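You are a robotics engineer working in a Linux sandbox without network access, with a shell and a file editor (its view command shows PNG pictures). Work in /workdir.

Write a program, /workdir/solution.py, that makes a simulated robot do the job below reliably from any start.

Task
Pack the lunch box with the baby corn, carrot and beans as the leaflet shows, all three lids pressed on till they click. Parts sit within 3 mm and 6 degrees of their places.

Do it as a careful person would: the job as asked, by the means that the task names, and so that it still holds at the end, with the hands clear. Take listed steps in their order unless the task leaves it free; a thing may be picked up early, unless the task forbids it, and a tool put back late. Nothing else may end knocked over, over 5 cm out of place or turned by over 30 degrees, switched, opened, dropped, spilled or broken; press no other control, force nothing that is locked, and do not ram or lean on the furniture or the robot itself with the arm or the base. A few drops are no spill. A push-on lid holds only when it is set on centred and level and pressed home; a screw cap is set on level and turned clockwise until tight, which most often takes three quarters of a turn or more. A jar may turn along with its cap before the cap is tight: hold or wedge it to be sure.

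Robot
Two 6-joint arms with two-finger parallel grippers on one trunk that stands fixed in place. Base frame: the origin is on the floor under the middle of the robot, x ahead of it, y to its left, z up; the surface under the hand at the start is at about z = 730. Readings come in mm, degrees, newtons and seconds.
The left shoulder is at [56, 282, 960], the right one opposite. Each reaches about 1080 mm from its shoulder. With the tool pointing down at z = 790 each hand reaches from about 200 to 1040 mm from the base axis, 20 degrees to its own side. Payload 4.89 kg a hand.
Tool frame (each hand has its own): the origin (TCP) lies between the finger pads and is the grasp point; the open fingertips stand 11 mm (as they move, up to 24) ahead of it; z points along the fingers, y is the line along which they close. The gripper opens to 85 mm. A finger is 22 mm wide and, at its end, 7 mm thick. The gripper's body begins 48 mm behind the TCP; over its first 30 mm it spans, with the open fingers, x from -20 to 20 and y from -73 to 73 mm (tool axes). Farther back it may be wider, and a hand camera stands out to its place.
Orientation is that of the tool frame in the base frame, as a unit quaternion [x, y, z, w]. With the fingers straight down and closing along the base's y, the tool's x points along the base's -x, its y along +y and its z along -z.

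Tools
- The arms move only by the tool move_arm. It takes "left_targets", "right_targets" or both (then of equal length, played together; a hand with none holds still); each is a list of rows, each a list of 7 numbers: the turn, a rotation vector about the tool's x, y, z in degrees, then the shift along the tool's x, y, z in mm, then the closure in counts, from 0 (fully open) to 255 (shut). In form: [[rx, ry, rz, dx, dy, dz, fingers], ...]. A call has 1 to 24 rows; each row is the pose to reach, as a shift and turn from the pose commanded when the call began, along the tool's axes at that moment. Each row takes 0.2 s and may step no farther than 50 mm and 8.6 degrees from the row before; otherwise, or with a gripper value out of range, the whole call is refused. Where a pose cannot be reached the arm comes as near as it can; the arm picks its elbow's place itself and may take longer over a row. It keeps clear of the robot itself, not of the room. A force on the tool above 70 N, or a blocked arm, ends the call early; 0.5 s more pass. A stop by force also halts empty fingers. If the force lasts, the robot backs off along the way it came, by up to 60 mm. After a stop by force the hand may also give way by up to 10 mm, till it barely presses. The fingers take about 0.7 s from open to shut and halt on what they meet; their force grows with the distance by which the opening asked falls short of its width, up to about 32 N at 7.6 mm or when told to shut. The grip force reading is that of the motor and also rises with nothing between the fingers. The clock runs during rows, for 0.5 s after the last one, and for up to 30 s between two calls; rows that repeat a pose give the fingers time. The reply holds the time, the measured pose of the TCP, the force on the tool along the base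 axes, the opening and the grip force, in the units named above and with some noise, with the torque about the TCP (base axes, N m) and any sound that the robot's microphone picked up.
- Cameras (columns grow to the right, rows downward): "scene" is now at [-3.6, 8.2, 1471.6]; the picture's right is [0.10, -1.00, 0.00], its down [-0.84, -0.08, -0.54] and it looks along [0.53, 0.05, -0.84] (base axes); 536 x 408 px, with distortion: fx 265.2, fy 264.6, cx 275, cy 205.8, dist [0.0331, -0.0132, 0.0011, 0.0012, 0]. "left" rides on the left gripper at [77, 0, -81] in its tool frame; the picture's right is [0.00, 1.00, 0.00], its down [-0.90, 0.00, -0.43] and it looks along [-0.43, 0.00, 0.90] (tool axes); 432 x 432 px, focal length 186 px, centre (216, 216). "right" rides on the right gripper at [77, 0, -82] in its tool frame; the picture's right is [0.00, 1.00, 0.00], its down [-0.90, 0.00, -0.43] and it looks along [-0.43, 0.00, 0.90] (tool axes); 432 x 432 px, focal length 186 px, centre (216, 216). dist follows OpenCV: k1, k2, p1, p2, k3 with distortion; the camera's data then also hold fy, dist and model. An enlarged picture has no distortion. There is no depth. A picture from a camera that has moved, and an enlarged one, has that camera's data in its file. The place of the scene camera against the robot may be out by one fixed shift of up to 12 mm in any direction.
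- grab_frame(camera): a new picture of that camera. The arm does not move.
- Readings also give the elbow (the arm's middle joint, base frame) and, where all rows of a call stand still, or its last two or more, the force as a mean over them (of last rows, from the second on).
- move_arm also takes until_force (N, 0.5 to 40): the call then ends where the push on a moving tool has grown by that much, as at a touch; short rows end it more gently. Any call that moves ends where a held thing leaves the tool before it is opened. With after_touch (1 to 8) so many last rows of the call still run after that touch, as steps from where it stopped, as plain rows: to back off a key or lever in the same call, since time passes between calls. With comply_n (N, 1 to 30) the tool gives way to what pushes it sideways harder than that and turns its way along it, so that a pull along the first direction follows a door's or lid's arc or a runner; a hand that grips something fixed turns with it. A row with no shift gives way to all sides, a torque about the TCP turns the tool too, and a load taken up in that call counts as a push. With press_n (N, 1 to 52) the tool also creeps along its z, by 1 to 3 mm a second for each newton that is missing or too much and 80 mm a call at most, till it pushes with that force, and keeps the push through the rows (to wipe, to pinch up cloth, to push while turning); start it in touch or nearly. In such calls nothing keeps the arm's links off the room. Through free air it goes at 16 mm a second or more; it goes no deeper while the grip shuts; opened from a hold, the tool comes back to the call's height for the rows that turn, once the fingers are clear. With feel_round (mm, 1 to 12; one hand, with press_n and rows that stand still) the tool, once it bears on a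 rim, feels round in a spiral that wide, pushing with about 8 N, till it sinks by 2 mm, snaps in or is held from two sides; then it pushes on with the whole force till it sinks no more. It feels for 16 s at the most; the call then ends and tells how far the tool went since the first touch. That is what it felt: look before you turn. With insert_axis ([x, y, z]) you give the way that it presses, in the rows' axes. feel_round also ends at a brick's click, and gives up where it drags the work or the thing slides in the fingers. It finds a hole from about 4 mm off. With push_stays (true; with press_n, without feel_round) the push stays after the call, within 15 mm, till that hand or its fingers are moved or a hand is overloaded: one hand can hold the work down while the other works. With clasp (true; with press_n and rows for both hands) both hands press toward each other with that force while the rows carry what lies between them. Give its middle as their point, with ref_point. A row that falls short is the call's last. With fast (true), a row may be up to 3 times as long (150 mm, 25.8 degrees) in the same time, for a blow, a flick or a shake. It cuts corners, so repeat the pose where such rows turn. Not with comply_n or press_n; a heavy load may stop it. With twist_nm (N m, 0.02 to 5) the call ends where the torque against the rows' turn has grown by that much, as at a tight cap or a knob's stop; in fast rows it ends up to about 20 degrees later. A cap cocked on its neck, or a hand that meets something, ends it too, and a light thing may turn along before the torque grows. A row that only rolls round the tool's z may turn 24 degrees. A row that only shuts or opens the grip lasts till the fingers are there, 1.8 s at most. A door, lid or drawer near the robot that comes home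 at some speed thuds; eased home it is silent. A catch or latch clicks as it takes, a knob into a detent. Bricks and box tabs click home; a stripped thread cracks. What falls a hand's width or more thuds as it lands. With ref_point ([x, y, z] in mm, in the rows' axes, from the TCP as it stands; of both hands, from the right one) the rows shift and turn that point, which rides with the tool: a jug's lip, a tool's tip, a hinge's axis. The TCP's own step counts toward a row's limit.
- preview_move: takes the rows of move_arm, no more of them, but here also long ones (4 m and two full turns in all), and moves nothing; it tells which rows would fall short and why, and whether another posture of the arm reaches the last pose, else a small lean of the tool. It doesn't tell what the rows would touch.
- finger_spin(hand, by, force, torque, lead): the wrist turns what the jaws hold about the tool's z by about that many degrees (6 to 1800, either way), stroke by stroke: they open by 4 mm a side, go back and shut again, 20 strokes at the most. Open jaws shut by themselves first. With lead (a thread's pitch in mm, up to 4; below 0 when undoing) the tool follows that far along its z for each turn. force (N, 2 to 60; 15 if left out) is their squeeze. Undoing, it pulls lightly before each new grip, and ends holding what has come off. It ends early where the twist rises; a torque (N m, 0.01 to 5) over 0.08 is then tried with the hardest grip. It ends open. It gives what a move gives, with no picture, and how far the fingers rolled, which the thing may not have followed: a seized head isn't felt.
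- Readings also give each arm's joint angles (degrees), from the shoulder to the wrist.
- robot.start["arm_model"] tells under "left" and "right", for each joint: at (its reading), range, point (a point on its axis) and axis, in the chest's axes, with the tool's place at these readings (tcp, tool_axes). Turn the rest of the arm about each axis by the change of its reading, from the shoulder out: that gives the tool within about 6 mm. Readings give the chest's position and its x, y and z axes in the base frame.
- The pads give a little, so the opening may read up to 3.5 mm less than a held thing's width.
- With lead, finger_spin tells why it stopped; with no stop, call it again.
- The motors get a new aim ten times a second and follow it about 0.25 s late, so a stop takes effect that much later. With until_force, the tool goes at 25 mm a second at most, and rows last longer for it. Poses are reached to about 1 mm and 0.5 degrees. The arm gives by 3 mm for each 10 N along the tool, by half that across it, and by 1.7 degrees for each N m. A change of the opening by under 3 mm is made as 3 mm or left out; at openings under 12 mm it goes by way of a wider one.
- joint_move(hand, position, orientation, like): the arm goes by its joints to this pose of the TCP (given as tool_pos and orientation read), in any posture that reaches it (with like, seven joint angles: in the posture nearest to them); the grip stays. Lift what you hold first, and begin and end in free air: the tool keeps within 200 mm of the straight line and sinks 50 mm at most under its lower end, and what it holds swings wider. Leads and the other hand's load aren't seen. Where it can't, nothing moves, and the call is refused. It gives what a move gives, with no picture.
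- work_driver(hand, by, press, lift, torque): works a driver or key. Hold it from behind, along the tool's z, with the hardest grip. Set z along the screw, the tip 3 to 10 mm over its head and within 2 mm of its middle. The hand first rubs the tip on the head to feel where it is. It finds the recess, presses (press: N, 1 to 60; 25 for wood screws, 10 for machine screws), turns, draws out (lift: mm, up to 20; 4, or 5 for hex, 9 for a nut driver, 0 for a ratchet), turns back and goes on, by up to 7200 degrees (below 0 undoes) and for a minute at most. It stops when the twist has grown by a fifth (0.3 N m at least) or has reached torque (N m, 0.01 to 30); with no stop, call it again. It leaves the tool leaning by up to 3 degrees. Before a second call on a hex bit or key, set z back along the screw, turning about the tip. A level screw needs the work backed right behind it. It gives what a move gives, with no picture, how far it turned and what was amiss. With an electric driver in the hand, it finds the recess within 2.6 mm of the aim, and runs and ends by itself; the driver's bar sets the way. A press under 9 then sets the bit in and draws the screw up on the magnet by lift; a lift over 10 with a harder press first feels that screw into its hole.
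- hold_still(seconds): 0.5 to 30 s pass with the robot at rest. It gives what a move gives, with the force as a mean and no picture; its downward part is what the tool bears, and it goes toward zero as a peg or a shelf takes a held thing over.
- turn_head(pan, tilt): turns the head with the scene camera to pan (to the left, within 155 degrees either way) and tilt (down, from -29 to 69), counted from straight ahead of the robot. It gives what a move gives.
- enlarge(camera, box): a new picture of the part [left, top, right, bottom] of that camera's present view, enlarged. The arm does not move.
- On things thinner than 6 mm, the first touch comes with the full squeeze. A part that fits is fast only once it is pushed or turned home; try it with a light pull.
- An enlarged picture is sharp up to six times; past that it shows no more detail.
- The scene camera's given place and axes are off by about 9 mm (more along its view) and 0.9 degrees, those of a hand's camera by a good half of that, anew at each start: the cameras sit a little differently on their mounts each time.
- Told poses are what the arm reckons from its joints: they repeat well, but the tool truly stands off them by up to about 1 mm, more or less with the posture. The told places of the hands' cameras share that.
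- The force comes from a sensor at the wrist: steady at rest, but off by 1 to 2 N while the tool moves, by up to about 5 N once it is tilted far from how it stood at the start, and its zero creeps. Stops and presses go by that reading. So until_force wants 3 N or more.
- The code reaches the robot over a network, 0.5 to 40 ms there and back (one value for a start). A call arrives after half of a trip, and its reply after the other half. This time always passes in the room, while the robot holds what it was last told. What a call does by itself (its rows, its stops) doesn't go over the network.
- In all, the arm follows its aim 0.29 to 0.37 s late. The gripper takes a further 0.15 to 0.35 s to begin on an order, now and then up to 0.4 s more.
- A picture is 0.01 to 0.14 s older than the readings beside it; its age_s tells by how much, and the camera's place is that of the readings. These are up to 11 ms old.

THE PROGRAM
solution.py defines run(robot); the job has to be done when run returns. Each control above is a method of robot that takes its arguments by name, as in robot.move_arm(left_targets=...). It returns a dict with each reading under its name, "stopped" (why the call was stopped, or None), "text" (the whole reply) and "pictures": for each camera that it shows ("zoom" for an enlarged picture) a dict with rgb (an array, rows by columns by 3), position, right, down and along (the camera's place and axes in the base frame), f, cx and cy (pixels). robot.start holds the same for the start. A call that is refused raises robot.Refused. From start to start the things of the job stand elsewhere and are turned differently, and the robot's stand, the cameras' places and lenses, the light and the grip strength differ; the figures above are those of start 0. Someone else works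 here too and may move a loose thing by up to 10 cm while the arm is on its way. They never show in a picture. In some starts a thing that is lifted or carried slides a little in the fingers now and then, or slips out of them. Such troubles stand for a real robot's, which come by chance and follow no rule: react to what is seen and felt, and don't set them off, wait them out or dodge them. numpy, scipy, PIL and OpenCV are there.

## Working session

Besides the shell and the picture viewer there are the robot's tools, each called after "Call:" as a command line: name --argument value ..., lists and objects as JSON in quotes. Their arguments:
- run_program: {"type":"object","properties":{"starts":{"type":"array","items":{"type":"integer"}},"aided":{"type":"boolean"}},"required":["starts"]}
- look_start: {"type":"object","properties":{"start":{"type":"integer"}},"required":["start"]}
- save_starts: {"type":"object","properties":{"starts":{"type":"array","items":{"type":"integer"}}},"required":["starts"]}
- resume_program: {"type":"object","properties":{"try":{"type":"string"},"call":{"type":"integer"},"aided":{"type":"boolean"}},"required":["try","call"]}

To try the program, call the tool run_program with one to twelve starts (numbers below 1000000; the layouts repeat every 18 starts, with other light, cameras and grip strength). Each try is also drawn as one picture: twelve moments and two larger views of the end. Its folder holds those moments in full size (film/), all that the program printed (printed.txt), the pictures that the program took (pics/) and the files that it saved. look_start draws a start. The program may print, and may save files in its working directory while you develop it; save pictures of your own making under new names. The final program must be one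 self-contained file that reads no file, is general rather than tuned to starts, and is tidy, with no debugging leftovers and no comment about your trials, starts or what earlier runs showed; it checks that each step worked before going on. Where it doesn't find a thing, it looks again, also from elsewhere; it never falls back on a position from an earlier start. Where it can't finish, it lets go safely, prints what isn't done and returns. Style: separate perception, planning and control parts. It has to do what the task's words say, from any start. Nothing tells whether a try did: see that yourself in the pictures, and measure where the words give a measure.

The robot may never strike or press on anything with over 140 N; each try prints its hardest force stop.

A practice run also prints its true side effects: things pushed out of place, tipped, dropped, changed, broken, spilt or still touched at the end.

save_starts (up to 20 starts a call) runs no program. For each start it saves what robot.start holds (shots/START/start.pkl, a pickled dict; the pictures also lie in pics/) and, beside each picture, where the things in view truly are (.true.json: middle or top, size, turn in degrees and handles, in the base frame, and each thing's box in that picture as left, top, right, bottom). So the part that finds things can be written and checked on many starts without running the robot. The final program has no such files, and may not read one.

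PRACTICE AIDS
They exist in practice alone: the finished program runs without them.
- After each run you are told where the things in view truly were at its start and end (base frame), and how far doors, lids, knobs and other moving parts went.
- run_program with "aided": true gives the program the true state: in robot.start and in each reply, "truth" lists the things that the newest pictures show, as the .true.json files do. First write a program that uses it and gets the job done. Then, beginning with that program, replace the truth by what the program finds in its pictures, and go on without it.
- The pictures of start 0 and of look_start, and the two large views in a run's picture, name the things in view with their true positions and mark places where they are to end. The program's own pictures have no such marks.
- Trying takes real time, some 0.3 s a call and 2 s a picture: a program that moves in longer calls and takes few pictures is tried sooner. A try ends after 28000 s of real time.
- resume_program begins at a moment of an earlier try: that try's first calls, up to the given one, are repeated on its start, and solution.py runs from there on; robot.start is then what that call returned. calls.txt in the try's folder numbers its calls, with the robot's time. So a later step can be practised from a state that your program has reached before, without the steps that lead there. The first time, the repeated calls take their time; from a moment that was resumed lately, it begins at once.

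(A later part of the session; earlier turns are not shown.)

Call:
run_program --starts '[0,6,7,9,11]' --aided true

```text
start 0: the program ran to its end; ended at 677 s after 573 calls; force stops 0; side effects: none; picture: runs/031_start0/film.png
truly, at the start (base frame, mm): divider middle [597.0, 55.0, 757.0], turned 0.0 degrees; divider middle [597.0, -95.0, 757.0], turned 0.0 degrees; baby corn cob middle [404.0, 251.0, 749.0], turned -67.0 degrees; carrot baton middle [475.0, 290.0, 748.0], turned 63.0 degrees; trimmed bean middle [585.0, 401.0, 735.0], turned 0.0 degrees; baby corn cob middle [542.0, 195.0, 749.0], turned 171.0 degrees; carrot baton middle [361.0, 390.0, 745.0], turned 76.0 degrees; trimmed bean middle [360.0, 41.0, 747.0], turned -57.0 degrees; baby corn cob middle [672.0, 286.0, 749.0], turned 27.0 degrees; carrot baton middle [367.0, -61.0, 748.0], turned -82.0 degrees; trimmed bean middle [455.0, 382.0, 747.0], turned -128.0 degrees; sauce pot middle [319.0, -265.0, 748.0], turned -138.0 degrees; short chopstick middle [365.0, -295.0, 754.0], turned -90.0 degrees; short chopstick middle [405.0, -295.0, 754.0], turned -90.0 degrees; sauce pot lid middle [449.0, -344.0, 748.0], turned 179.0 degrees; lunch box lid middle [646.0, -342.0, 752.0], turned 7.0 degrees
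truly, at the end (base frame, mm): divider middle [597.0, 55.0, 757.0], turned 0.0 degrees; divider middle [597.0, -95.0, 757.0], turned 0.0 degrees; baby corn cob middle [404.0, 251.0, 749.0], turned -67.0 degrees; carrot baton middle [476.0, 290.0, 748.0], turned 63.0 degrees; baby corn cob middle [544.0, 206.0, 749.0], turned 175.0 degrees; carrot baton middle [361.0, 392.0, 745.0], turned 75.0 degrees; trimmed bean middle [361.0, 41.0, 746.0], turned -58.0 degrees; baby corn cob middle [672.0, 286.0, 749.0], turned 27.0 degrees; carrot baton middle [367.0, -61.0, 748.0], turned -82.0 degrees; trimmed bean middle [454.0, 384.0, 746.0], turned -130.0 degrees; sauce pot middle [318.0, -265.0, 748.0], turned -138.0 degrees; short chopstick middle [365.0, -295.0, 754.0], turned -90.0 degrees; short chopstick middle [405.0, -295.0, 754.0], turned -90.0 degrees; sauce pot lid middle [449.0, -344.0, 748.0], turned 179.0 degrees; lunch box lid middle [646.0, -342.0, 752.0], turned 7.0 degrees; chopstick cover middle [506.0, -295.0, 749.0], turned -90.0 degrees

start 6: the program ran to its end; ended at 726 s after 573 calls; force stops 0; side effects: none; picture: runs/031_start6/film.png
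truly, at the start (base frame, mm): divider middle [597.0, 5.0, 757.0], turned 0.0 degrees; divider middle [597.0, -145.0, 757.0], turned 0.0 degrees; baby corn cob middle [701.0, 161.0, 737.0], turned -124.0 degrees; carrot baton middle [411.0, 107.0, 748.0], turned 86.0 degrees; trimmed bean middle [346.0, 159.0, 747.0], turned -44.0 degrees; baby corn cob middle [656.0, -100.0, 749.0], turned 73.0 degrees; carrot baton middle [497.0, 332.0, 748.0], turned 103.0 degrees; trimmed bean middle [601.0, 325.0, 747.0], turned -17.0 degrees; baby corn cob middle [647.0, 24.0, 749.0], turned 123.0 degrees; carrot baton middle [480.0, 111.0, 748.0], turned 82.0 degrees; trimmed bean middle [320.0, 28.0, 735.0], turned 86.0 degrees; sauce pot middle [372.0, -165.0, 753.0], turned 88.0 degrees; short chopstick middle [365.0, -345.0, 754.0], turned -90.0 degrees; short chopstick middle [405.0, -345.0, 754.0], turned -90.0 degrees; sauce pot lid middle [453.0, -320.0, 748.0], turned -90.0 degrees; lunch box lid middle [600.0, -397.0, 752.0], turned 85.0 degrees
truly, at the end (base frame, mm): divider middle [597.0, 5.0, 757.0], turned 0.0 degrees; divider middle [597.0, -145.0, 757.0], turned 0.0 degrees; baby corn cob middle [701.0, 161.0, 737.0], turned -124.0 degrees; carrot baton middle [411.0, 107.0, 748.0], turned 86.0 degrees; trimmed bean middle [349.0, 163.0, 746.0], turned -44.0 degrees; baby corn cob middle [656.0, -100.0, 749.0], turned 73.0 degrees; baby corn cob middle [713.0, 79.0, 737.0], turned 140.0 degrees; carrot baton middle [481.0, 112.0, 748.0], turned 81.0 degrees; trimmed bean middle [320.0, 28.0, 735.0], turned 86.0 degrees; sauce pot middle [372.0, -165.0, 753.0], turned 88.0 degrees; short chopstick middle [365.0, -345.0, 754.0], turned -90.0 degrees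; short chopstick middle [405.0, -345.0, 754.0], turned -90.0 degrees; sauce pot lid middle [453.0, -320.0, 748.0], turned -90.0 degrees; lunch box lid middle [600.0, -397.0, 752.0], turned 85.0 degrees; chopstick cover middle [506.0, -345.0, 749.0], turned -90.0 degrees; lunch box middle [473.0, -70.0, 764.0], turned -90.0 degrees

start 7: the program ran to its end; ended at 692 s after 573 calls; force stops 0; side effects: none; picture: runs/031_start7/film.png
truly, at the start (base frame, mm): divider middle [547.0, 55.0, 757.0], turned 0.0 degrees; divider middle [547.0, -95.0, 757.0], turned 0.0 degrees; baby corn cob middle [309.0, 147.0, 749.0], turned -160.0 degrees; carrot baton middle [444.0, 358.0, 748.0], turned 99.0 degrees; trimmed bean middle [548.0, 196.0, 747.0], turned -170.0 degrees; baby corn cob middle [604.0, 18.0, 749.0], turned -134.0 degrees; carrot baton middle [633.0, 378.0, 736.0], turned 131.0 degrees; trimmed bean middle [509.0, 356.0, 747.0], turned -35.0 degrees; baby corn cob middle [586.0, 146.0, 749.0], turned -3.0 degrees; carrot baton middle [288.0, -8.0, 748.0], turned -83.0 degrees; trimmed bean middle [304.0, 410.0, 735.0], turned -151.0 degrees; sauce pot middle [285.0, -134.0, 753.0], turned 53.0 degrees; short chopstick middle [315.0, -295.0, 754.0], turned -90.0 degrees; short chopstick middle [355.0, -295.0, 754.0], turned -90.0 degrees; sauce pot lid middle [403.0, -270.0, 748.0], turned -90.0 degrees; lunch box lid middle [563.0, -295.0, 752.0], turned -90.0 degrees
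truly, at the end (base frame, mm): divider middle [547.0, 55.0, 757.0], turned 0.0 degrees; divider middle [547.0, -95.0, 757.0], turned 0.0 degrees; baby corn cob middle [309.0, 147.0, 749.0], turned -160.0 degrees; carrot baton middle [444.0, 358.0, 748.0], turned 100.0 degrees; trimmed bean middle [549.0, 196.0, 747.0], turned -170.0 degrees; baby corn cob middle [604.0, 18.0, 749.0], turned -134.0 degrees; carrot baton middle [633.0, 378.0, 736.0], turned 131.0 degrees; trimmed bean middle [509.0, 356.0, 747.0], turned -35.0 degrees; baby corn cob middle [587.0, 148.0, 749.0], turned 5.0 degrees; carrot baton middle [288.0, -8.0, 748.0], turned -83.0 degrees; trimmed bean middle [304.0, 410.0, 735.0], turned -151.0 degrees; sauce pot middle [285.0, -134.0, 753.0], turned 53.0 degrees; short chopstick middle [315.0, -295.0, 754.0], turned -90.0 degrees; short chopstick middle [355.0, -295.0, 754.0], turned -90.0 degrees; sauce pot lid middle [403.0, -270.0, 748.0], turned -90.0 degrees; lunch box lid middle [563.0, -295.0, 752.0], turned -90.0 degrees

start 9: the program ran to its end; ended at 650 s after 573 calls; force stops 0; side effects: none; picture: runs/031_start9/film.png
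truly, at the start (base frame, mm): divider middle [597.0, 155.0, 757.0], turned 0.0 degrees; divider middle [597.0, 5.0, 757.0], turned 0.0 degrees; baby corn cob middle [681.0, 401.0, 746.0], turned -22.0 degrees; carrot baton middle [632.0, 311.0, 748.0], turned -136.0 degrees; trimmed bean middle [314.0, 352.0, 735.0], turned -70.0 degrees; baby corn cob middle [451.0, 263.0, 749.0], turned 159.0 degrees; carrot baton middle [680.0, 142.0, 746.0], turned 10.0 degrees; trimmed bean middle [409.0, 522.0, 735.0], turned -3.0 degrees; baby corn cob middle [627.0, 22.0, 749.0], turned -98.0 degrees; carrot baton middle [458.0, 363.0, 748.0], turned -11.0 degrees; trimmed bean middle [390.0, -34.0, 747.0], turned -87.0 degrees; sauce pot middle [453.0, -85.0, 753.0], turned -90.0 degrees; short chopstick middle [365.0, -195.0, 754.0], turned -90.0 degrees; short chopstick middle [405.0, -195.0, 754.0], turned -90.0 degrees; sauce pot lid middle [453.0, -170.0, 748.0], turned -90.0 degrees; lunch box lid middle [613.0, -195.0, 752.0], turned -90.0 degrees
truly, at the end (base frame, mm): divider middle [597.0, 155.0, 757.0], turned 0.0 degrees; divider middle [597.0, 5.0, 757.0], turned 0.0 degrees; baby corn cob middle [682.0, 401.0, 746.0], turned -23.0 degrees; carrot baton middle [632.0, 311.0, 748.0], turned -136.0 degrees; trimmed bean middle [314.0, 352.0, 735.0], turned -70.0 degrees; baby corn cob middle [455.0, 271.0, 749.0], turned 158.0 degrees; carrot baton middle [681.0, 142.0, 746.0], turned 10.0 degrees; baby corn cob middle [627.0, 22.0, 749.0], turned -98.0 degrees; carrot baton middle [458.0, 364.0, 748.0], turned -11.0 degrees; trimmed bean middle [402.0, -34.0, 747.0], turned -88.0 degrees; sauce pot middle [453.0, -85.0, 753.0], turned -90.0 degrees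; short chopstick middle [365.0, -195.0, 754.0], turned -90.0 degrees; short chopstick middle [405.0, -195.0, 754.0], turned -90.0 degrees; sauce pot lid middle [453.0, -170.0, 748.0], turned -90.0 degrees; lunch box lid middle [613.0, -195.0, 752.0], turned -90.0 degrees; chopstick cover middle [506.0, -195.0, 749.0], turned -90.0 degrees

start 11: the program ran to its end; ended at 709 s after 573 calls; force stops 0; side effects: none; picture: runs/031_start11/film.png
truly, at the start (base frame, mm): divider middle [697.0, 105.0, 757.0], turned 0.0 degrees; divider middle [697.0, -45.0, 757.0], turned 0.0 degrees; baby corn cob middle [527.0, 405.0, 749.0], turned 175.0 degrees; carrot baton middle [474.0, 195.0, 748.0], turned 136.0 degrees; trimmed bean middle [714.0, 327.0, 747.0], turned -176.0 degrees; baby corn cob middle [764.0, 278.0, 749.0], turned 26.0 degrees; carrot baton middle [655.0, 252.0, 748.0], turned -120.0 degrees; trimmed bean middle [413.0, 298.0, 735.0], turned 107.0 degrees; baby corn cob middle [717.0, 446.0, 737.0], turned -165.0 degrees; carrot baton middle [559.0, 442.0, 736.0], turned 4.0 degrees; trimmed bean middle [438.0, 10.0, 747.0], turned 28.0 degrees; sauce pot middle [790.0, 36.0, 748.0], turned 99.0 degrees; short chopstick middle [465.0, -245.0, 754.0], turned -90.0 degrees; short chopstick middle [505.0, -245.0, 754.0], turned -90.0 degrees; sauce pot lid middle [548.0, -267.0, 748.0], turned 79.0 degrees; lunch box lid middle [713.0, -245.0, 752.0], turned -90.0 degrees
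truly, at the end (base frame, mm): divider middle [697.0, 105.0, 757.0], turned 0.0 degrees; divider middle [697.0, -45.0, 757.0], turned 0.0 degrees; baby corn cob middle [527.0, 404.0, 749.0], turned 175.0 degrees; carrot baton middle [474.0, 195.0, 748.0], turned 136.0 degrees; trimmed bean middle [714.0, 318.0, 747.0], turned -177.0 degrees; baby corn cob middle [764.0, 278.0, 749.0], turned 26.0 degrees; carrot baton middle [655.0, 252.0, 748.0], turned -119.0 degrees; trimmed bean middle [413.0, 298.0, 735.0], turned 107.0 degrees; baby corn cob middle [717.0, 446.0, 737.0], turned -165.0 degrees; carrot baton middle [559.0, 442.0, 736.0], turned 4.0 degrees; trimmed bean middle [438.0, 10.0, 747.0], turned 28.0 degrees; sauce pot middle [791.0, 36.0, 748.0], turned 99.0 degrees; short chopstick middle [465.0, -245.0, 754.0], turned -90.0 degrees; short chopstick middle [505.0, -245.0, 754.0], turned -90.0 degrees; sauce pot lid middle [548.0, -267.0, 748.0], turned 79.0 degrees; lunch box lid middle [713.0, -245.0, 752.0], turned -90.0 degrees
```

```bash
cd /workdir; cat dev/rel.py; cat dev/exp_rel.py; ls runs | tail -20; wc -l src/*
```

```text
import json,glob,sys
D=[]
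for f in sorted(glob.glob(f'runs/{sys.argv[1]}*/rel.json')): D+=json.load(open(f))
for k in ('chopstick','baby corn'):
    for c in range(6):
        S=[d for d in D if d['k']==k and d['cond']==c]
        if S: print(k,c,'w',S[0]['w'],'f',S[0]['f'],' '.join(f"{'F' if abs(d['rel'])>90 else ''}{d['dy']:.1f}/{d['t0']}>{d['t1']}" for d in S))

def run(robot):
    import json
    arms=Arms(robot); T=robot.start['truth']; out=[]; arm=arms.left
    def dist(p,t):
        l=abs(apply(inverse(frame(*t['centre'],t['yaw'])),(*p[:2],0)))[:2]-np.array(t['size'][:2])/2
        return np.hypot(*np.maximum(l,0))
    small=[t for t in T if 'size' in t and 'centre' in t and max(t['size'])<300 and t['centre'][2]>732]
    box=np.mean([t['centre'] for t in T if t['name']=='divider'],0)-(124,0,0); small.append(dict(centre=box,yaw=0,size=(150,250)))
    def trials(name,kind,n,conds):
        t=max([t for t in T if t['name']==name and abs(t['centre'][2]-kind.resting_z)<.6],key=lambda t:min([398-abs(t['centre'][1]-box[1]),168-abs(t['centre'][0]-box[0]-30)]+[dist(t['centre'],o) for o in small if o is not t]),default=None)
        if not t: return
        spot=(*t['centre'][:2],t['yaw']); arm.travel(arm.handiest(frame(*spot[:2],850,spot[2])),width=30)
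        for i in range(n):
            c=np.array([*t['centre'][:2],kind.resting_z]); yaw=t['yaw']; tl=t['tilt']; bite,first=conds[i%len(conds)]; h=16; ok=False
            try:
                g=arm.handiest(frame(*c,yaw)@frame(0,0,bite+fingertip(kind.girth)))
                arm.move(raised(g,18),g,width=kind.girth+12); arm.grip(kind.girth-4.5); w=arm.width
                hold=inverse(g)@frame(*c,yaw); goal=frame(*spot[:2],kind.resting_z+h,spot[2])
                arm.move(raised(g,h),goal@inverse(hold)); P=arm.pose
                arm.grip(w+first); f=arm.reading('gripper_force'); w1=arm.width
                if first<3: arm.let_go()
                ok=True
            except Setback: pass
            with suppress(Setback): arm.move(raised(arm.aim,25),width=kind.girth+12)
            t=min([t for t in robot.grab_frame(camera=arm.side)['truth'] if t['name']==name],key=lambda t:np.hypot(*(goal[:2,3]-t['centre'][:2])))
            d=apply(inverse(P),t['centre'])-hold[:3,3] if ok else 0
            if ok: out.append(dict(k=kind.name,cond=[bite,first],dx=d[0],dy=d[1],dyaw=wrapped(t['yaw']-spot[2]),t0=tl,t1=t['tilt'],w=w,w1=w1,f=f))
            json.dump(out,open('rel.json','w'))
    trials('carrot baton',CARROT,36,[(0,4),(-3,4),(0,.3),(-3,.3),(0,1.2),(-3,1.2)])
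    trials('baby corn cob',CORN,32,[(-3.5,4),(-3.5,.3),(-3.5,1.2),(-3.5,20)])
    trials('trimmed bean',BEAN,18,[(-2.5,4),(-2.5,.3),(-2.5,1.2)])
029_start1
029_start11
029_start12
029_start4
030_start0
030_start10
030_start13
030_start14
030_start15
030_start16
030_start17
030_start5
030_start6
030_start7
030_start9
031_start0
031_start11
031_start6
031_start7
031_start9
   79 src/00_head.py
  152 src/05_parts.py
  353 src/10_perception.py
  273 src/20_planning.py
  230 src/30_control.py
  475 src/40_task.py
 1562 total
```

```bash
cd /workdir; cat src/00_head.py src/05_parts.py src/10_perception.py
```

```text
"""Packs the lunch box as its leaflet shows and presses the three lids on till they click.

Units are mm, degrees and newtons. A pose is a 4x4 matrix in the base frame. The pose of a
hand is that of its tool turned upright: z points away from the fingers, which close along y,
and the camera rides on the -x side.
"""
import re
from collections import Counter
from contextlib import suppress
from dataclasses import dataclass
from itertools import groupby, islice, product

import cv2
import numpy as np
from scipy import ndimage
from scipy.optimize import least_squares
from scipy.spatial.transform import Rotation


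class Setback(Exception):
    """A step did not work; it may work when it is tried afresh."""


# ---------------------------------------------------------------------------------- geometry

def frame(x=0.0, y=0.0, z=0.0, yaw=0.0, pitch=0.0, roll=0.0):
    """The pose with this origin, turned about z, then its own y, then its own x."""
    angles = np.radians([yaw, pitch, roll])
    (ca, cb, cc), (sa, sb, sc) = np.cos(angles), np.sin(angles)
    return np.array([[ca * cb, ca * sb * sc - sa * cc, ca * sb * cc + sa * sc, x],
                     [sa * cb, sa * sb * sc + ca * cc, sa * sb * cc - ca * sc, y],
                     [-sb, cb * sc, cb * cc, z],
                     [0.0, 0.0, 0.0, 1.0]])


def coords(pose):
    """The six arguments of frame() that give this pose."""
    angles = [np.arctan2(pose[1, 0], pose[0, 0]), -np.arcsin(np.clip(pose[2, 0], -1, 1)),
              np.arctan2(pose[2, 1], pose[2, 2])]
    return np.r_[pose[:3, 3], np.degrees(angles)]


def inverse(pose):
    return np.linalg.inv(pose)


def apply(pose, points):
    return np.asarray(points) @ pose[:3, :3].T + pose[:3, 3]


def raised(pose, by):
    return frame(z=by) @ pose


def at_height(pose, z):
    return raised(pose, z - pose[2, 3])


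def levelled(pose):
    return frame(*coords(pose)[:4])


def tilt(pose):
    return float(np.degrees(np.arccos(np.clip(pose[2, 2], -1, 1))))


def apart(a, b):
    """The level distance between two poses."""
    return float(np.hypot(*(a[:2, 3] - b[:2, 3])))


def wrapped(angle, period=360.0):
    return (angle + period / 2) % period - period / 2


HALF_TURN = frame(yaw=180)
UPRIGHT = frame(pitch=180)      # from a tool's frame to its hand's, and back


# ------------------------------------------------------------------- the parts and their places

TABLE_Z, BOARD_Z = 730.0, 742.0
FULL_OPENING = 85.2
LET_GO = 4.0                    # the fingers open by this much to let a part go
CAMERA_SPOT = (-77.0, 0.0, 81.0)
PARTITION_Y = -54.5


def slab(length, width, bottom, top, corner=0.0):
    """The corner points of an upright block, its upright edges rounded with this radius."""
    ring = [(sx * (length / 2 - corner) + corner * np.cos(angle),
             sy * (width / 2 - corner) + corner * np.sin(angle))
            for quarter, (sx, sy) in enumerate([(1, 1), (-1, 1), (-1, -1), (1, -1)])
            for angle in np.radians(90 * quarter + np.linspace(0, 90, 4 if corner else 1))]
    return np.array([(x, y, z) for z in (bottom, top) for x, y in ring])


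def bevelled(length, width, height, bevel):
    return np.vstack([slab(length, width, bevel - height / 2, height / 2 - bevel),
                      slab(length - 2 * bevel, width - 2 * bevel, -height / 2, height / 2)])


def turned(profile, sides=12):
    """Points on a body that is round about x; the profile holds pairs of x and radius."""
    angles = np.arange(sides) * 2 * np.pi / sides
    return np.array([(x, r * np.cos(a), r * np.sin(a)) for x, r in profile for a in angles])


def tapered(length, thick, thin):
    """Points on a stick along x whose section is a square with blunt corners."""
    section = np.vstack([slab(0, 1, -0.35, 0.35), slab(0, 0.7, -0.5, 0.5)])
    return np.vstack([section * thick - (length / 2, 0, 0), section * thin + (length / 2, 0, 0)])


def disc(profile):
    """Points on a body that is round about z."""
    return turned(profile, 36)[:, [1, 2, 0]]


@dataclass(frozen=True, eq=False)
class Kind:
    """A sort of thing. Its origin is its middle, and the fingers take it across its y.

    A block is given by the x and y of its middle, the z of its top, its length and its width.
    """
    name: str
    tint: str
    size: tuple
    shape: np.ndarray       # points whose outline is what a camera sees in that tint
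    spread: tuple           # how far its z, yaw, pitch and roll may lie from a first guess
    period: float = 180.0   # it looks the same after this turn about z
    dim_foot: bool = False  # only its top edges show sharply
    fringe: "Kind" = None   # a second outline of it, in another tint
    girth: float = 0.0      # the opening of fingers that hold it
    bite: float = 0.0       # the z down to which the fingertips take it
    rolls: bool = False     # its section is an octagon
    body: tuple = ()        # its blocks, unless it is a single one
    holder: tuple = ()      # the blocks of the rack or rest in which it is laid out
    perch: float = 0.0      # how far above the board that holds it

    @property
    def round(self):
        return self.size[0] == self.size[1]

    @property
    def food(self):
        return self in FOODS

    @property
    def face(self):
        """The width of the face on which it lies."""
        return self.width_at(self.girth / 2)

    def width_at(self, z):
        return min(self.girth, np.sqrt(2) * self.girth - 2 * z) if self.rolls else self.girth

    @property
    def blocks(self):
        if self.rolls:
            return [(0, 0, z, self.size[0], self.width_at(z)) for z in np.linspace(0.2, 0.5, 4) * self.girth]
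        return self.body or [(0, 0, self.size[2] / 2, *self.size[:2])]

    @property
    def resting_z(self):
        return BOARD_Z + self.perch + self.size[2] / 2


BOARD = Kind("board", "wood", (337, 797, 12), slab(337, 797, 6, 6), (0, 20, 0, 0))
BOX = Kind("box", "teal", (106, 206, 44), slab(106.3, 206.3, -19, 21.6, 6), (15, 20, 0, 0), dim_foot=True,
           body=((0, 0, -18, 106, 206), (0, PARTITION_Y, 12, 100, 3), (0, -78, -6, 50, 44),
                 (51.5, 0, 22, 3, 206), (-51.5, 0, 22, 3, 206), (0, 101.5, 22, 106, 3), (0, -101.5, 22, 106, 3)))
SHUT_BOX = Kind("shut box", "pale teal", BOX.size, np.vstack([BOX.shape, slab(106, 206, 23, 26)]), BOX.spread,
                dim_foot=True)
DIVIDER = Kind("divider", "white", (99, 3.6, 31), slab(99, 4, -15.5, 15.5), (0.5, 20, 0.5, 1),
               dim_foot=True, girth=3.6, bite=-0.5, holder=((0, 0, -3.5, 60, 15),))
CORN = Kind("baby corn", "yellow", (82, 14.5, 14.4),
            turned([(-41, 6.5), (-37, 7.8), (-10, 7.7), (20, 6.4), (36, 5.1), (41, 2.1)]), (6, 20, 15, 0),
            period=360, girth=14.4, bite=-2.5, rolls=True)
CARROT = Kind("carrot", "orange", (78, 12, 12), bevelled(78, 12, 12, 0.7), (6, 20, 15, 5),
              girth=12, bite=0)
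BEAN = Kind("bean", "green", (80, 10.5, 10), turned([(-40, 5.25), (40, 5.25)]), (6, 20, 15, 0),
            girth=10.2, bite=-2.2, rolls=True)
POT_WALL = Kind("wall of the sauce pot", "white", (41, 41, 23), disc([(-11.5, 20.6), (11.5, 20.6)]), ())
POT = Kind("sauce pot", "rim", (41, 41, 23), disc([(11.5, 19.2)]), (6, 0, 20, 20), fringe=POT_WALL,
           girth=41, bite=2.5)
POT_LID = Kind("sauce pot lid", "red", (41, 41, 12), disc([(-6, 17.2), (-1, 20.6), (6, 20.6)]),
               (6, 0, 15, 15), girth=41, bite=-1)
LID_PLATE = Kind("plate of the box lid", "pale teal", (206, 106, 4), slab(206, 106, -5.5, -1.5), ())
LID = Kind("box lid", "deep teal", (206, 106, 21), slab(184, 29, -1.5, 10.5), (4, 20, 4, 4), dim_foot=True,
           fringe=LID_PLATE, girth=29, bite=1,
           body=((0, 0, -1.5, 206, 106), (0, 13.1, 10.5, 184, 2.8), (0, -13.1, 10.5, 184, 2.8),
                 (90.6, 0, 10.5, 2.8, 29), (-90.6, 0, 10.5, 2.8, 29)))
CHOPSTICK = Kind("chopstick", "red", (170, 6.5, 7), tapered(170.3, 7.8, 5.5), (6, 20, 4, 0),
                 period=360, girth=6.5, bite=-3.2, rolls=True,
                 holder=((54, 0, -3.5, 10, 40), (-54, 0, -3.5, 10, 40)), perch=8)
COVER_CORE = Kind("core of the cover", "deep teal", (190, 35.6, 14), slab(189.4, 35.2, -7, 7), (), dim_foot=True)
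COVER = Kind("chopstick cover", "teal", (190, 35.6, 14), slab(190, 35.6, -7, 7), (4, 20, 3, 1), dim_foot=True,
             fringe=COVER_CORE, girth=35.6, bite=-4)
FOODS = (CORN, CARROT, BEAN)


@dataclass(frozen=True, eq=False)
class Place:
    """Where the leaflet puts a part: in the frame of the box, or of the part at its base."""
    kind: Kind
    pose: np.ndarray
    vantage: tuple          # the shift of the hand from there at which it sees both part and place
    entry: float = 0.0      # the depth to which it is guided in; a part without one is laid in a row
    clicks: bool = False
    base: "Place" = None


def row(kind, middle, pitch):
    """Three pieces side by side on the box's floor; the middle one goes in last."""
    return [Place(kind, frame(0, middle + side * pitch, kind.size[2] / 2 - 18), (0, 0, 65))
            for side in (1, -1, 0)]


POT_PLACE = Place(POT, frame(0, -78, -6.5, yaw=-90), (-45, 0, 85), entry=40)
LID_PLACE = Place(LID, frame(z=27.5, yaw=90), (0, 120, 30), entry=6, clicks=True)
LEAFLET = [
    *(Place(DIVIDER, frame(0, y, -2.5), (35, 0, 75), entry=40) for y in (40, -10)),
    *row(CORN, 70.9, 17.2 - 0.9),   # a little closer than drawn, so the middle cob cannot roll far
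    *row(CARROT, 14.8, 14.0),
    *row(BEAN, -32.6, 12.4),
    POT_PLACE,
    Place(POT_LID, frame(z=12.5), (55, 0, 45), entry=22, clicks=True, base=POT_PLACE),
    LID_PLACE,
    *(Place(CHOPSTICK, frame(0, y, 3.5, yaw=180), (0, 35, 50), base=LID_PLACE) for y in (4.7, -4.7)),
    Place(COVER, frame(z=6.5), (0, 95, 30), entry=12, clicks=True, base=LID_PLACE),
]

# -------------------------------------------------------------------------------- perception

# For each tint: how much of it a colour holds, a damping for dark colours, and the share of
# the brightness from which a colour counts as that tint.
TINTS = {
    "teal": (lambda r, g, b: np.minimum(g, b) - r, 40, 0.11),
    "deep teal": (lambda r, g, b: np.maximum(np.minimum(g, b) - r, 0.1 * g), 5, 0.3),
    "pale teal": (lambda r, g, b: g - r, 10, 0.08),
    "green": (lambda r, g, b: np.minimum(2.2 * g - 2 * r, g - b), 15, 0.28),
    "yellow": (lambda r, g, b: g - b - np.maximum(r - g, 2 * (g - r) - 0.1 * g), 40, 0.11),
    "orange": (lambda r, g, b: np.minimum(g - b, r - g), 100, 0.15),
    "red": (lambda r, g, b: r - 2 * g + b, 30, 0.30),
    "white": (lambda r, g, b: np.minimum(r, b) - 0.7 * np.maximum(r, g), 100, 0.08),
    "wood": (lambda r, g, b: r - g, 10, 0.13),
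}
BOARD_COLOUR = np.array([1.0, 0.774, 0.644])    # under white light
RIM_WIDTH = 3.0
SURE_FIT, GOOD_FIT, FAIR_FIT = 0.72, 0.55, 0.42    # shares of an outline that a picture bears out


def tint_score(colours, tint, burnt_out=0.0):
    """About +1 for colours of this tint, 0 at its border and -1 or less for others.

    Yellow and orange fade where a picture is overexposed; they score at least `burnt_out` there.
    """
    amount, damping, border = TINTS[tint]
    red, green, blue = np.moveaxis(colours, -1, 0)
    score = amount(red, green, blue) / (colours.max(-1) + damping) / border - 1
    if tint in ("yellow", "orange"):
        score = np.where((red > 248) & (green > 205), np.maximum(score, burnt_out), score)
    return score


def camera_pose(picture):
    left, _, right = np.linalg.svd(np.transpose([picture[k] for k in ("right", "down", "along")]))
    pose = frame(*picture["position"])
    pose[:3, :3] = left @ right
    return pose


class View:
    """A picture with the place of its camera: a mount on a carrier, which is the hand."""

    def __init__(self, picture, carrier, mount, gains=1.0):
        self.image = np.minimum(picture["rgb"] * gains / np.min(gains), 255).astype(np.float32)
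        self.focal = picture["f"]
        self.centre = np.array([picture["cx"], picture["cy"]]) - 0.5
        self.carrier = carrier
        self.camera = carrier @ mount
        self.hidden = np.zeros(self.image.shape[:2], np.uint8)

    def project(self, points):
        """The pixels of these points, and the size of a pixel there in mm."""
        local = (np.asarray(points) - self.camera[:3, 3]) @ self.camera[:3, :3]
        grain = np.maximum(local[..., 2], 1.0) / self.focal
        return local[..., :2] / grain[..., None] + self.centre, grain

    def window(self, points):
        """The square part of the picture that holds these points; None if that is all of it."""
        size = len(self.image)
        pixels = np.clip(self.project(points)[0], 0, size)
        side = int(max(np.ptp(pixels, axis=0).max(), size / 6))
        left, top = np.clip((pixels.min(0) + pixels.max(0) - side) / 2, 0, size - side).astype(int).tolist()
        return [left, top, left + side, top + side] if side < 0.92 * size else None

    def hide(self, points):
        """Marks what lies within the outline of these points as not to be looked at."""
        pixels = np.clip(self.project(points)[0], -2e4, 2e4).astype(np.int32)
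        cv2.fillConvexPoly(self.hidden, cv2.convexHull(pixels), 1)

    def sample(self, pixels):
        """The colours at a grid of pixels, and which of them can be seen."""
        u, v = np.moveaxis(pixels.astype(np.float32), -1, 0)
        colours = cv2.remap(self.image, u, v, cv2.INTER_LINEAR, borderMode=cv2.BORDER_REPLICATE)
        return colours, cv2.remap(self.hidden, u, v, cv2.INTER_NEAREST, borderValue=1) == 0

    def plan_view(self, pose, half, cell):
        """The square round a pose's origin as seen down its z: columns along x, rows along y."""
        steps = np.arange(-round(half / cell), round(half / cell) + 1) * cell
        x, y = np.meshgrid(steps, steps)
        return self.sample(self.project(apply(pose, np.dstack([x, y, 0 * x])))[0])


def block_matches(layer, length, width):
    """How well, and at which yaw, a block of this size in cells stands out at each cell."""
    size, middle = layer.shape[::-1], ((len(layer) - 1) / 2,) * 2
    length, width = int(length) | 1, int(width) | 1
    best, best_yaw = np.full(layer.shape, -1.0, np.float32), np.zeros(layer.shape)
    for yaw in np.arange(0, 180, np.clip(50 * width / length, 2, 5)):
        spin = cv2.getRotationMatrix2D(middle, yaw, 1)
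        spun = cv2.warpAffine(layer, spin, size)
        half = cv2.blur(spun, (length // 2 | 1, width))
        side, end = cv2.blur(spun, (length, 3)), cv2.blur(spun, (3, width))
        inside = np.minimum(np.roll(half, length // 4, 1), np.roll(half, -(length // 4), 1))
        around = [np.roll(side, sign * (width // 2 + 5), 0) for sign in (1, -1)]
        around += [np.roll(end, sign * (length // 2 + 5), 1) for sign in (1, -1)]
        match = inside - (np.max(around, 0) + np.mean(around, 0)) / 2
        match = cv2.warpAffine(match, spin, size, flags=cv2.INTER_LINEAR | cv2.WARP_INVERSE_MAP)
        best_yaw[match > best] = yaw
        best = np.maximum(best, match)
    return best, best_yaw


def ring_matches(colours, seen, radius):
    """How well a thin, bright, closed ring of about this radius in cells lies round each cell."""
    light = np.log(colours.min(-1) + 20)
    ridges = cv2.morphologyEx(light, cv2.MORPH_TOPHAT, np.ones((5, 5)))
    ridges = np.clip(ridges / 0.15 - 0.2, 0, 1) * seen
    y, x = np.mgrid[-20:21, -20:21]
    band = np.clip(1 - (np.hypot(x, y) / radius - 0.93) ** 2 / 0.13, 0, 1)
    sector = np.floor(np.arctan2(y, x) / np.pi * 6) % 12
    arcs = [cv2.filter2D(ridges, -1, band * (sector == k) / radius) for k in range(12)]
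    return cv2.blur(np.minimum(np.sort(arcs, 0)[:4], 1).mean(0), (3, 3)), np.zeros(light.shape)


def detect(view, kind, around, half, count):
    """Rough level poses, at the height of `around`, of up to `count` things like this kind."""
    middle, cell = frame(*around[:3, 3]), 1.5
    colours, seen = view.plan_view(raised(middle, kind.shape[:, 2].mean()), half * 1.2 + 60, cell)
    length, width = np.ptp(kind.shape, axis=0)[:2] / cell
    if kind.tint == "rim":
        match, yaws = ring_matches(colours, seen, length / 2)
    else:
        layer = np.clip(0.5 + 1.5 * tint_score(colours, kind.tint), 0, 1) * seen
        match, yaws = block_matches(layer.astype(np.float32), length, max(width, 3))
    y, x = (np.indices(match.shape) - len(match) // 2) * cell
    match[np.maximum(abs(x), abs(y)) > half] = 0
    poses = []
    while len(poses) < count and match.max() > 0.12:
        peak = np.unravel_index(match.argmax(), match.shape)
        local = frame(x[peak], y[peak], 0, yaws[peak])
        poses.append(middle @ local)
        offsets = abs(apply(inverse(local), np.dstack([x, y, 0 * x])))
        match[(offsets[..., 0] < length * cell * 0.8) & (offsets[..., 1] < width * cell * 0.6 + 4)] = 0
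    return poses


def detect_broad(views, kind, around, half):
    """The poses of broad patches with the tint and outline of this kind, the likeliest first."""
    middle, cell = frame(*around[:3, 3]), 3.0
    plans = [view.plan_view(middle, half + kind.size[1] * 0.7, cell) for view in views]
    mask = sum(np.clip(tint_score(colours, kind.tint), -0.3, 0.3) * seen for colours, seen in plans) > 0
    mask = ndimage.binary_opening(ndimage.binary_fill_holes(ndimage.binary_closing(mask)), iterations=4)
    patches = cv2.findContours(mask.astype(np.uint8), cv2.RETR_EXTERNAL, cv2.CHAIN_APPROX_SIMPLE)[0]
    fits = []
    for centre, (across, along), yaw in map(cv2.minAreaRect, patches):
        if min(across, along) * cell > 0.8 * kind.size[0]:
            x, y = (np.array(centre) - len(mask) // 2) * cell
            rough = middle @ frame(x, y, 0, wrapped(yaw + 90 * (across > along), 180))
            fits.append(fit(kind, rough, views, (30, 30, *kind.spread), (24.0, 16.0, 8.0, 4.0, 2.0)))
    return [pose for pose, quality in sorted(fits, key=lambda f: -f[1]) if quality > 0.4]


def outline(view, kind, pose):
    """Points of a thing, in its own frame, along its outline, and the outward ways in the picture."""
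    pixels = view.project(apply(pose, kind.shape))[0]
    corners = cv2.convexHull(pixels.astype(np.float32), returnPoints=False)[:, 0]
    points, normals = [], []
    for a, b in zip(corners, np.roll(corners, -1)):
        du, dv = pixels[b] - pixels[a]
        length = np.hypot(du, dv) + 1e-9
        count = int(np.clip(0.45 * length ** 0.75, 1, 120))
        shares = (np.arange(count)[:, None] + 0.5) / count
        points.append(kind.shape[a] + shares * (kind.shape[b] - kind.shape[a]))
        normals.append(np.tile([dv / length, -du / length], (count, 1)))
    return np.vstack(points), np.vstack(normals)


class Trace:
    """The edges that a view shows within `reach` mm of a thing's supposed outline."""

    def __init__(self, view, kind, pose, reach):
        points, normals = outline(view, kind, pose)
        pixels, grain = view.project(apply(pose, points))
        margin = RIM_WIDTH / 2 if kind.tint == "rim" else 0.0
        stride = np.maximum((reach + margin) / grain / 14, 0.4)[:, None] * normals
        steps = np.arange(-20, 21)
        lines = pixels[:, None] + stride[:, None] * steps[:, None]
        samples = [view.sample(lines + (shift * normals[:, ::-1] * [1, -1])[:, None])
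                   for shift in (-1, 0, 1)]
        colours = np.mean([sample[0] for sample in samples], 0)
        seen = samples[1][1][:, 12:29].all(1)
        step_mm = np.linalg.norm(stride, axis=1) * grain
        if kind.tint == "rim":
            strength = sharp = self.rim_strength(colours, margin / step_mm)
        else:
            score = tint_score(colours, kind.tint, burnt_out=0.45)
            strength, sharp = self.fall(np.clip(score, -1.5, 0.8)), self.fall(score)
        within = abs(steps) * step_mm[:, None] <= np.maximum(reach, 2 * grain)[:, None]
        peak = (strength * within * (1 - (steps / 24) ** 2)).argmax(1)
        rows = np.arange(len(peak))
        weights = (np.maximum(sharp, 0) * (abs(steps - steps[peak, None]) <= 4)) ** 3 + 1e-12
        offsets = np.clip(weights @ steps / weights.sum(1), steps[peak] - 4, steps[peak] + 4)
        found = seen & (strength[rows, peak] > 0.035)
        self.view, self.visible = view, int(seen.sum())
        self.points, self.normals = points[found], normals[found]
        self.pixels = (pixels + stride * offsets[:, None])[found]
        blurred = kind.dim_foot & (points[:, 2] < kind.shape[:, 2].max() - 0.5)
        self.doubt = (np.hypot(0.5, 0.25 / grain) * np.where(blurred, 4, 1))[found]

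    @staticmethod
    def fall(values):
        return -ndimage.gaussian_filter1d(values, 1.5, axis=1, order=1, mode="nearest")

    def rim_strength(self, colours, half_width):
        """High where the light rises half a rim before and falls half a rim after."""
        fall = self.fall(np.log(colours.min(-1) + 20))
        rows, columns = np.indices(fall.shape)
        after, before = (np.maximum(sign * ndimage.map_coordinates(
            fall, [rows, columns + sign * half_width[:, None]], order=1), 0) for sign in (1, -1))
        return 4 * np.sqrt((after + 0.001) * (before + 0.001))

    def misses(self, pose):
        """How far each edge lies off the outline at this pose, in units of its uncertainty."""
        pixels = self.view.project(apply(pose, self.points))[0]
        return ((pixels - self.pixels) * self.normals).sum(1) / self.doubt


def adjust(misses, start, spread):
    """The values, expected within `spread` of zero, that make the misses least."""
    spread = np.asarray(spread, float)
    free = spread > 0

    def filled(values):
        full = np.zeros(len(spread))
        full[free] = values
        return full

    def costs(values):
        miss = misses(filled(values))
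        return np.r_[np.sign(miss) * np.sqrt(np.log1p(miss ** 2 / 3) / 2), values / spread[free]]

    return filled(least_squares(costs, start[free], x_scale=spread[free], max_nfev=25).x)


def agreement(traces, pose):
    """The share of the visible outline that fits this pose, in the view that fits worst."""
    shares = [[(abs(trace.misses(pose)) < 2.5).sum() / max(trace.visible, 15) for trace in group]
              for _, group in groupby(traces, key=lambda trace: trace.view)]
    return min(0.7 * max(share) + 0.3 * min(share) for share in shares)


def fit(kind, guess, views, spread=None, reaches=(7.0, 4.0, 2.0, 1.2)):
    """The pose near a guess at which a thing's outline fits the views, and how well it does."""
    spread = (20, 20, *kind.spread) if spread is None else spread
    change = np.zeros(6)
    for reach in reaches:
        traces = [Trace(view, part, guess @ frame(*change), reach)
                  for view in views for part in (kind, kind.fringe) if part]
        change = adjust(lambda values: np.concatenate(
            [trace.misses(guess @ frame(*values)) for trace in traces]) / reach, change, spread)
    pose = guess @ frame(*change)
    return pose, agreement(traces, pose)


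def ways_to_lie(kind):
    """Changes to a rough level pose from which to begin fitting."""
    if kind is POT:
        return [frame()] + [frame(z=-4, yaw=yaw, pitch=22) for yaw in (0, 90, 180, 270)]
    shifts = (0, 9, -9) if kind.size[0] > 150 else (0,)
    return [frame(shift, yaw=yaw) for shift in shifts for yaw in np.arange(0, kind.period, 180)]


def recognise(kind, rough, views, spread=None):
    """The best fit over the ways in which a thing may lie."""
    return max((fit(kind, rough @ way, views, spread) for way in ways_to_lie(kind)), key=lambda f: f[1])


def identify(kind, rough, views, spread=None):
    """Recognises a thing in sharp views; the fit is worthless if another food fits better."""
    pose, quality = recognise(kind, rough, views, spread)
    for rival in FOODS if kind.food else ():
        lying = raised(levelled(pose), (rival.size[2] - kind.size[2]) / 2)
        if rival is not kind and recognise(rival, lying, views, spread)[1] > quality:
            return pose, 0.0
    return pose, quality


def find_row(views, kind, middle):
    """The poses of the pieces that lie flat, side by side, round a pose; the plainest first."""
    askew = np.degrees(kind.girth / kind.size[0])
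    fits = [fit(kind, middle @ frame(0, y, 0, yaw), views[-1:], (10, 10, 0, 15, 0, 0), (6.0, 3.0, 1.2))
            for y in np.linspace(-1.5, 1.5, 9) * kind.girth for yaw in (0, askew, -askew)]
    poses = []
    for pose, quality in sorted(fits, key=lambda f: -f[1]):
        beside = [abs((inverse(other) @ pose)[1, 3]) / kind.girth for other in (middle, *poses)]
        if quality > 0.35 and beside[0] < 1.65 and min(beside[1:], default=1) > 0.75:
            poses.append(pose)
    return [pose for pose in poses if fit(kind, pose, views, (5, 5, 8, 2, 0, 0))[0][2, 3] < pose[2, 3] + 5]


def calibrate(views, mount, box):
    """The camera's true mount and the box's pose from several views, and how well they fit."""
    def box_at(values):
        for view in views:
            view.camera = view.carrier @ mount @ frame(*values[6:])
        return box @ frame(*values[:6])

    def misses(values):
        pose = box_at(values)
        return np.concatenate([trace.misses(pose) for trace in traces]) / reach

    change = np.zeros(12)
    for reach in (14.0, 8.0, 4.0, 2.0, 1.2):
        traces = [Trace(view, BOX, box_at(change), reach) for view in views]
        change = adjust(misses, change, (30, 30, 0.1, 10, 0, 0, 6, 6, 15, 0.7, 0.7, 0.7))
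    return mount @ frame(*change[6:]), box_at(change), agreement(traces, box_at(change))


def face_box(views, box):
    """The box's pose, turned so that the wall before the pot's pocket lies on its -y side."""
    def ridge(view, pose):
        x, y = np.meshgrid(np.arange(-40.0, 40.0), PARTITION_Y + np.array([-3, 0, 3]))
        colours, seen = view.sample(view.project(apply(pose, np.dstack([x, y, 0 * x + 12])))[0])
        before, top, behind = np.log(colours.sum(-1) + 30)
        return np.clip(np.minimum(top - before, top - behind), 0, 0.2) @ seen.all(0)

    return max(box, box @ HALF_TURN, key=lambda pose: sum(ridge(view, pose) for view in views))


def rough_balance(picture):
    """Gains that make the brighter half of a picture nearly grey."""
    colours = picture["rgb"].reshape(-1, 3) + 1.0
    colours = colours[colours.min(1) >= np.median(colours.min(1))]
    gains = 1 / np.median(colours / colours[:, :1], 0)
    return gains / gains.mean()


def white_balance(views, box):
    """Gains that give the board round the box the colour that it has under white light."""
    around = apply(box, [slab(BOX.size[0] + gap, BOX.size[1] + gap, -22, -22, 60)
                         for gap in range(70, 110, 4)])
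    samples = [view.sample(view.project(around)[0]) for view in views]
    colours = np.vstack([colours[seen] for colours, seen in samples]) + 1
    gains = BOARD_COLOUR / np.median(colours / colours[:, :1], 0)
    return gains / gains.mean()


def finger_shapes(width):
    """Points round each finger and its links, in the hand's frame."""
    inner, tip = width / 2 - 1, fingertip(width) + 1.5
    section = [(12.5, inner, -tip), (12.5, inner + 10, -tip), (14, inner + 18, 12 - tip),
               (12.5, inner, 38 - tip), (21, inner + 36, 48 - tip), (21, inner + 36, 75)]
    finger = np.array([(sign * x, y, z) for x, y, z in section for sign in (1, -1)])
    return [finger, finger * [1, -1, 1], slab(44, 90, 44, 75)]


def fingertip(width):
    """How far the fingertips stand ahead of the grasp point at this opening."""
    return float(np.interp(width, [0, 20, 41, 60, 85], [24.3, 24, 22, 18.5, 11]))
```

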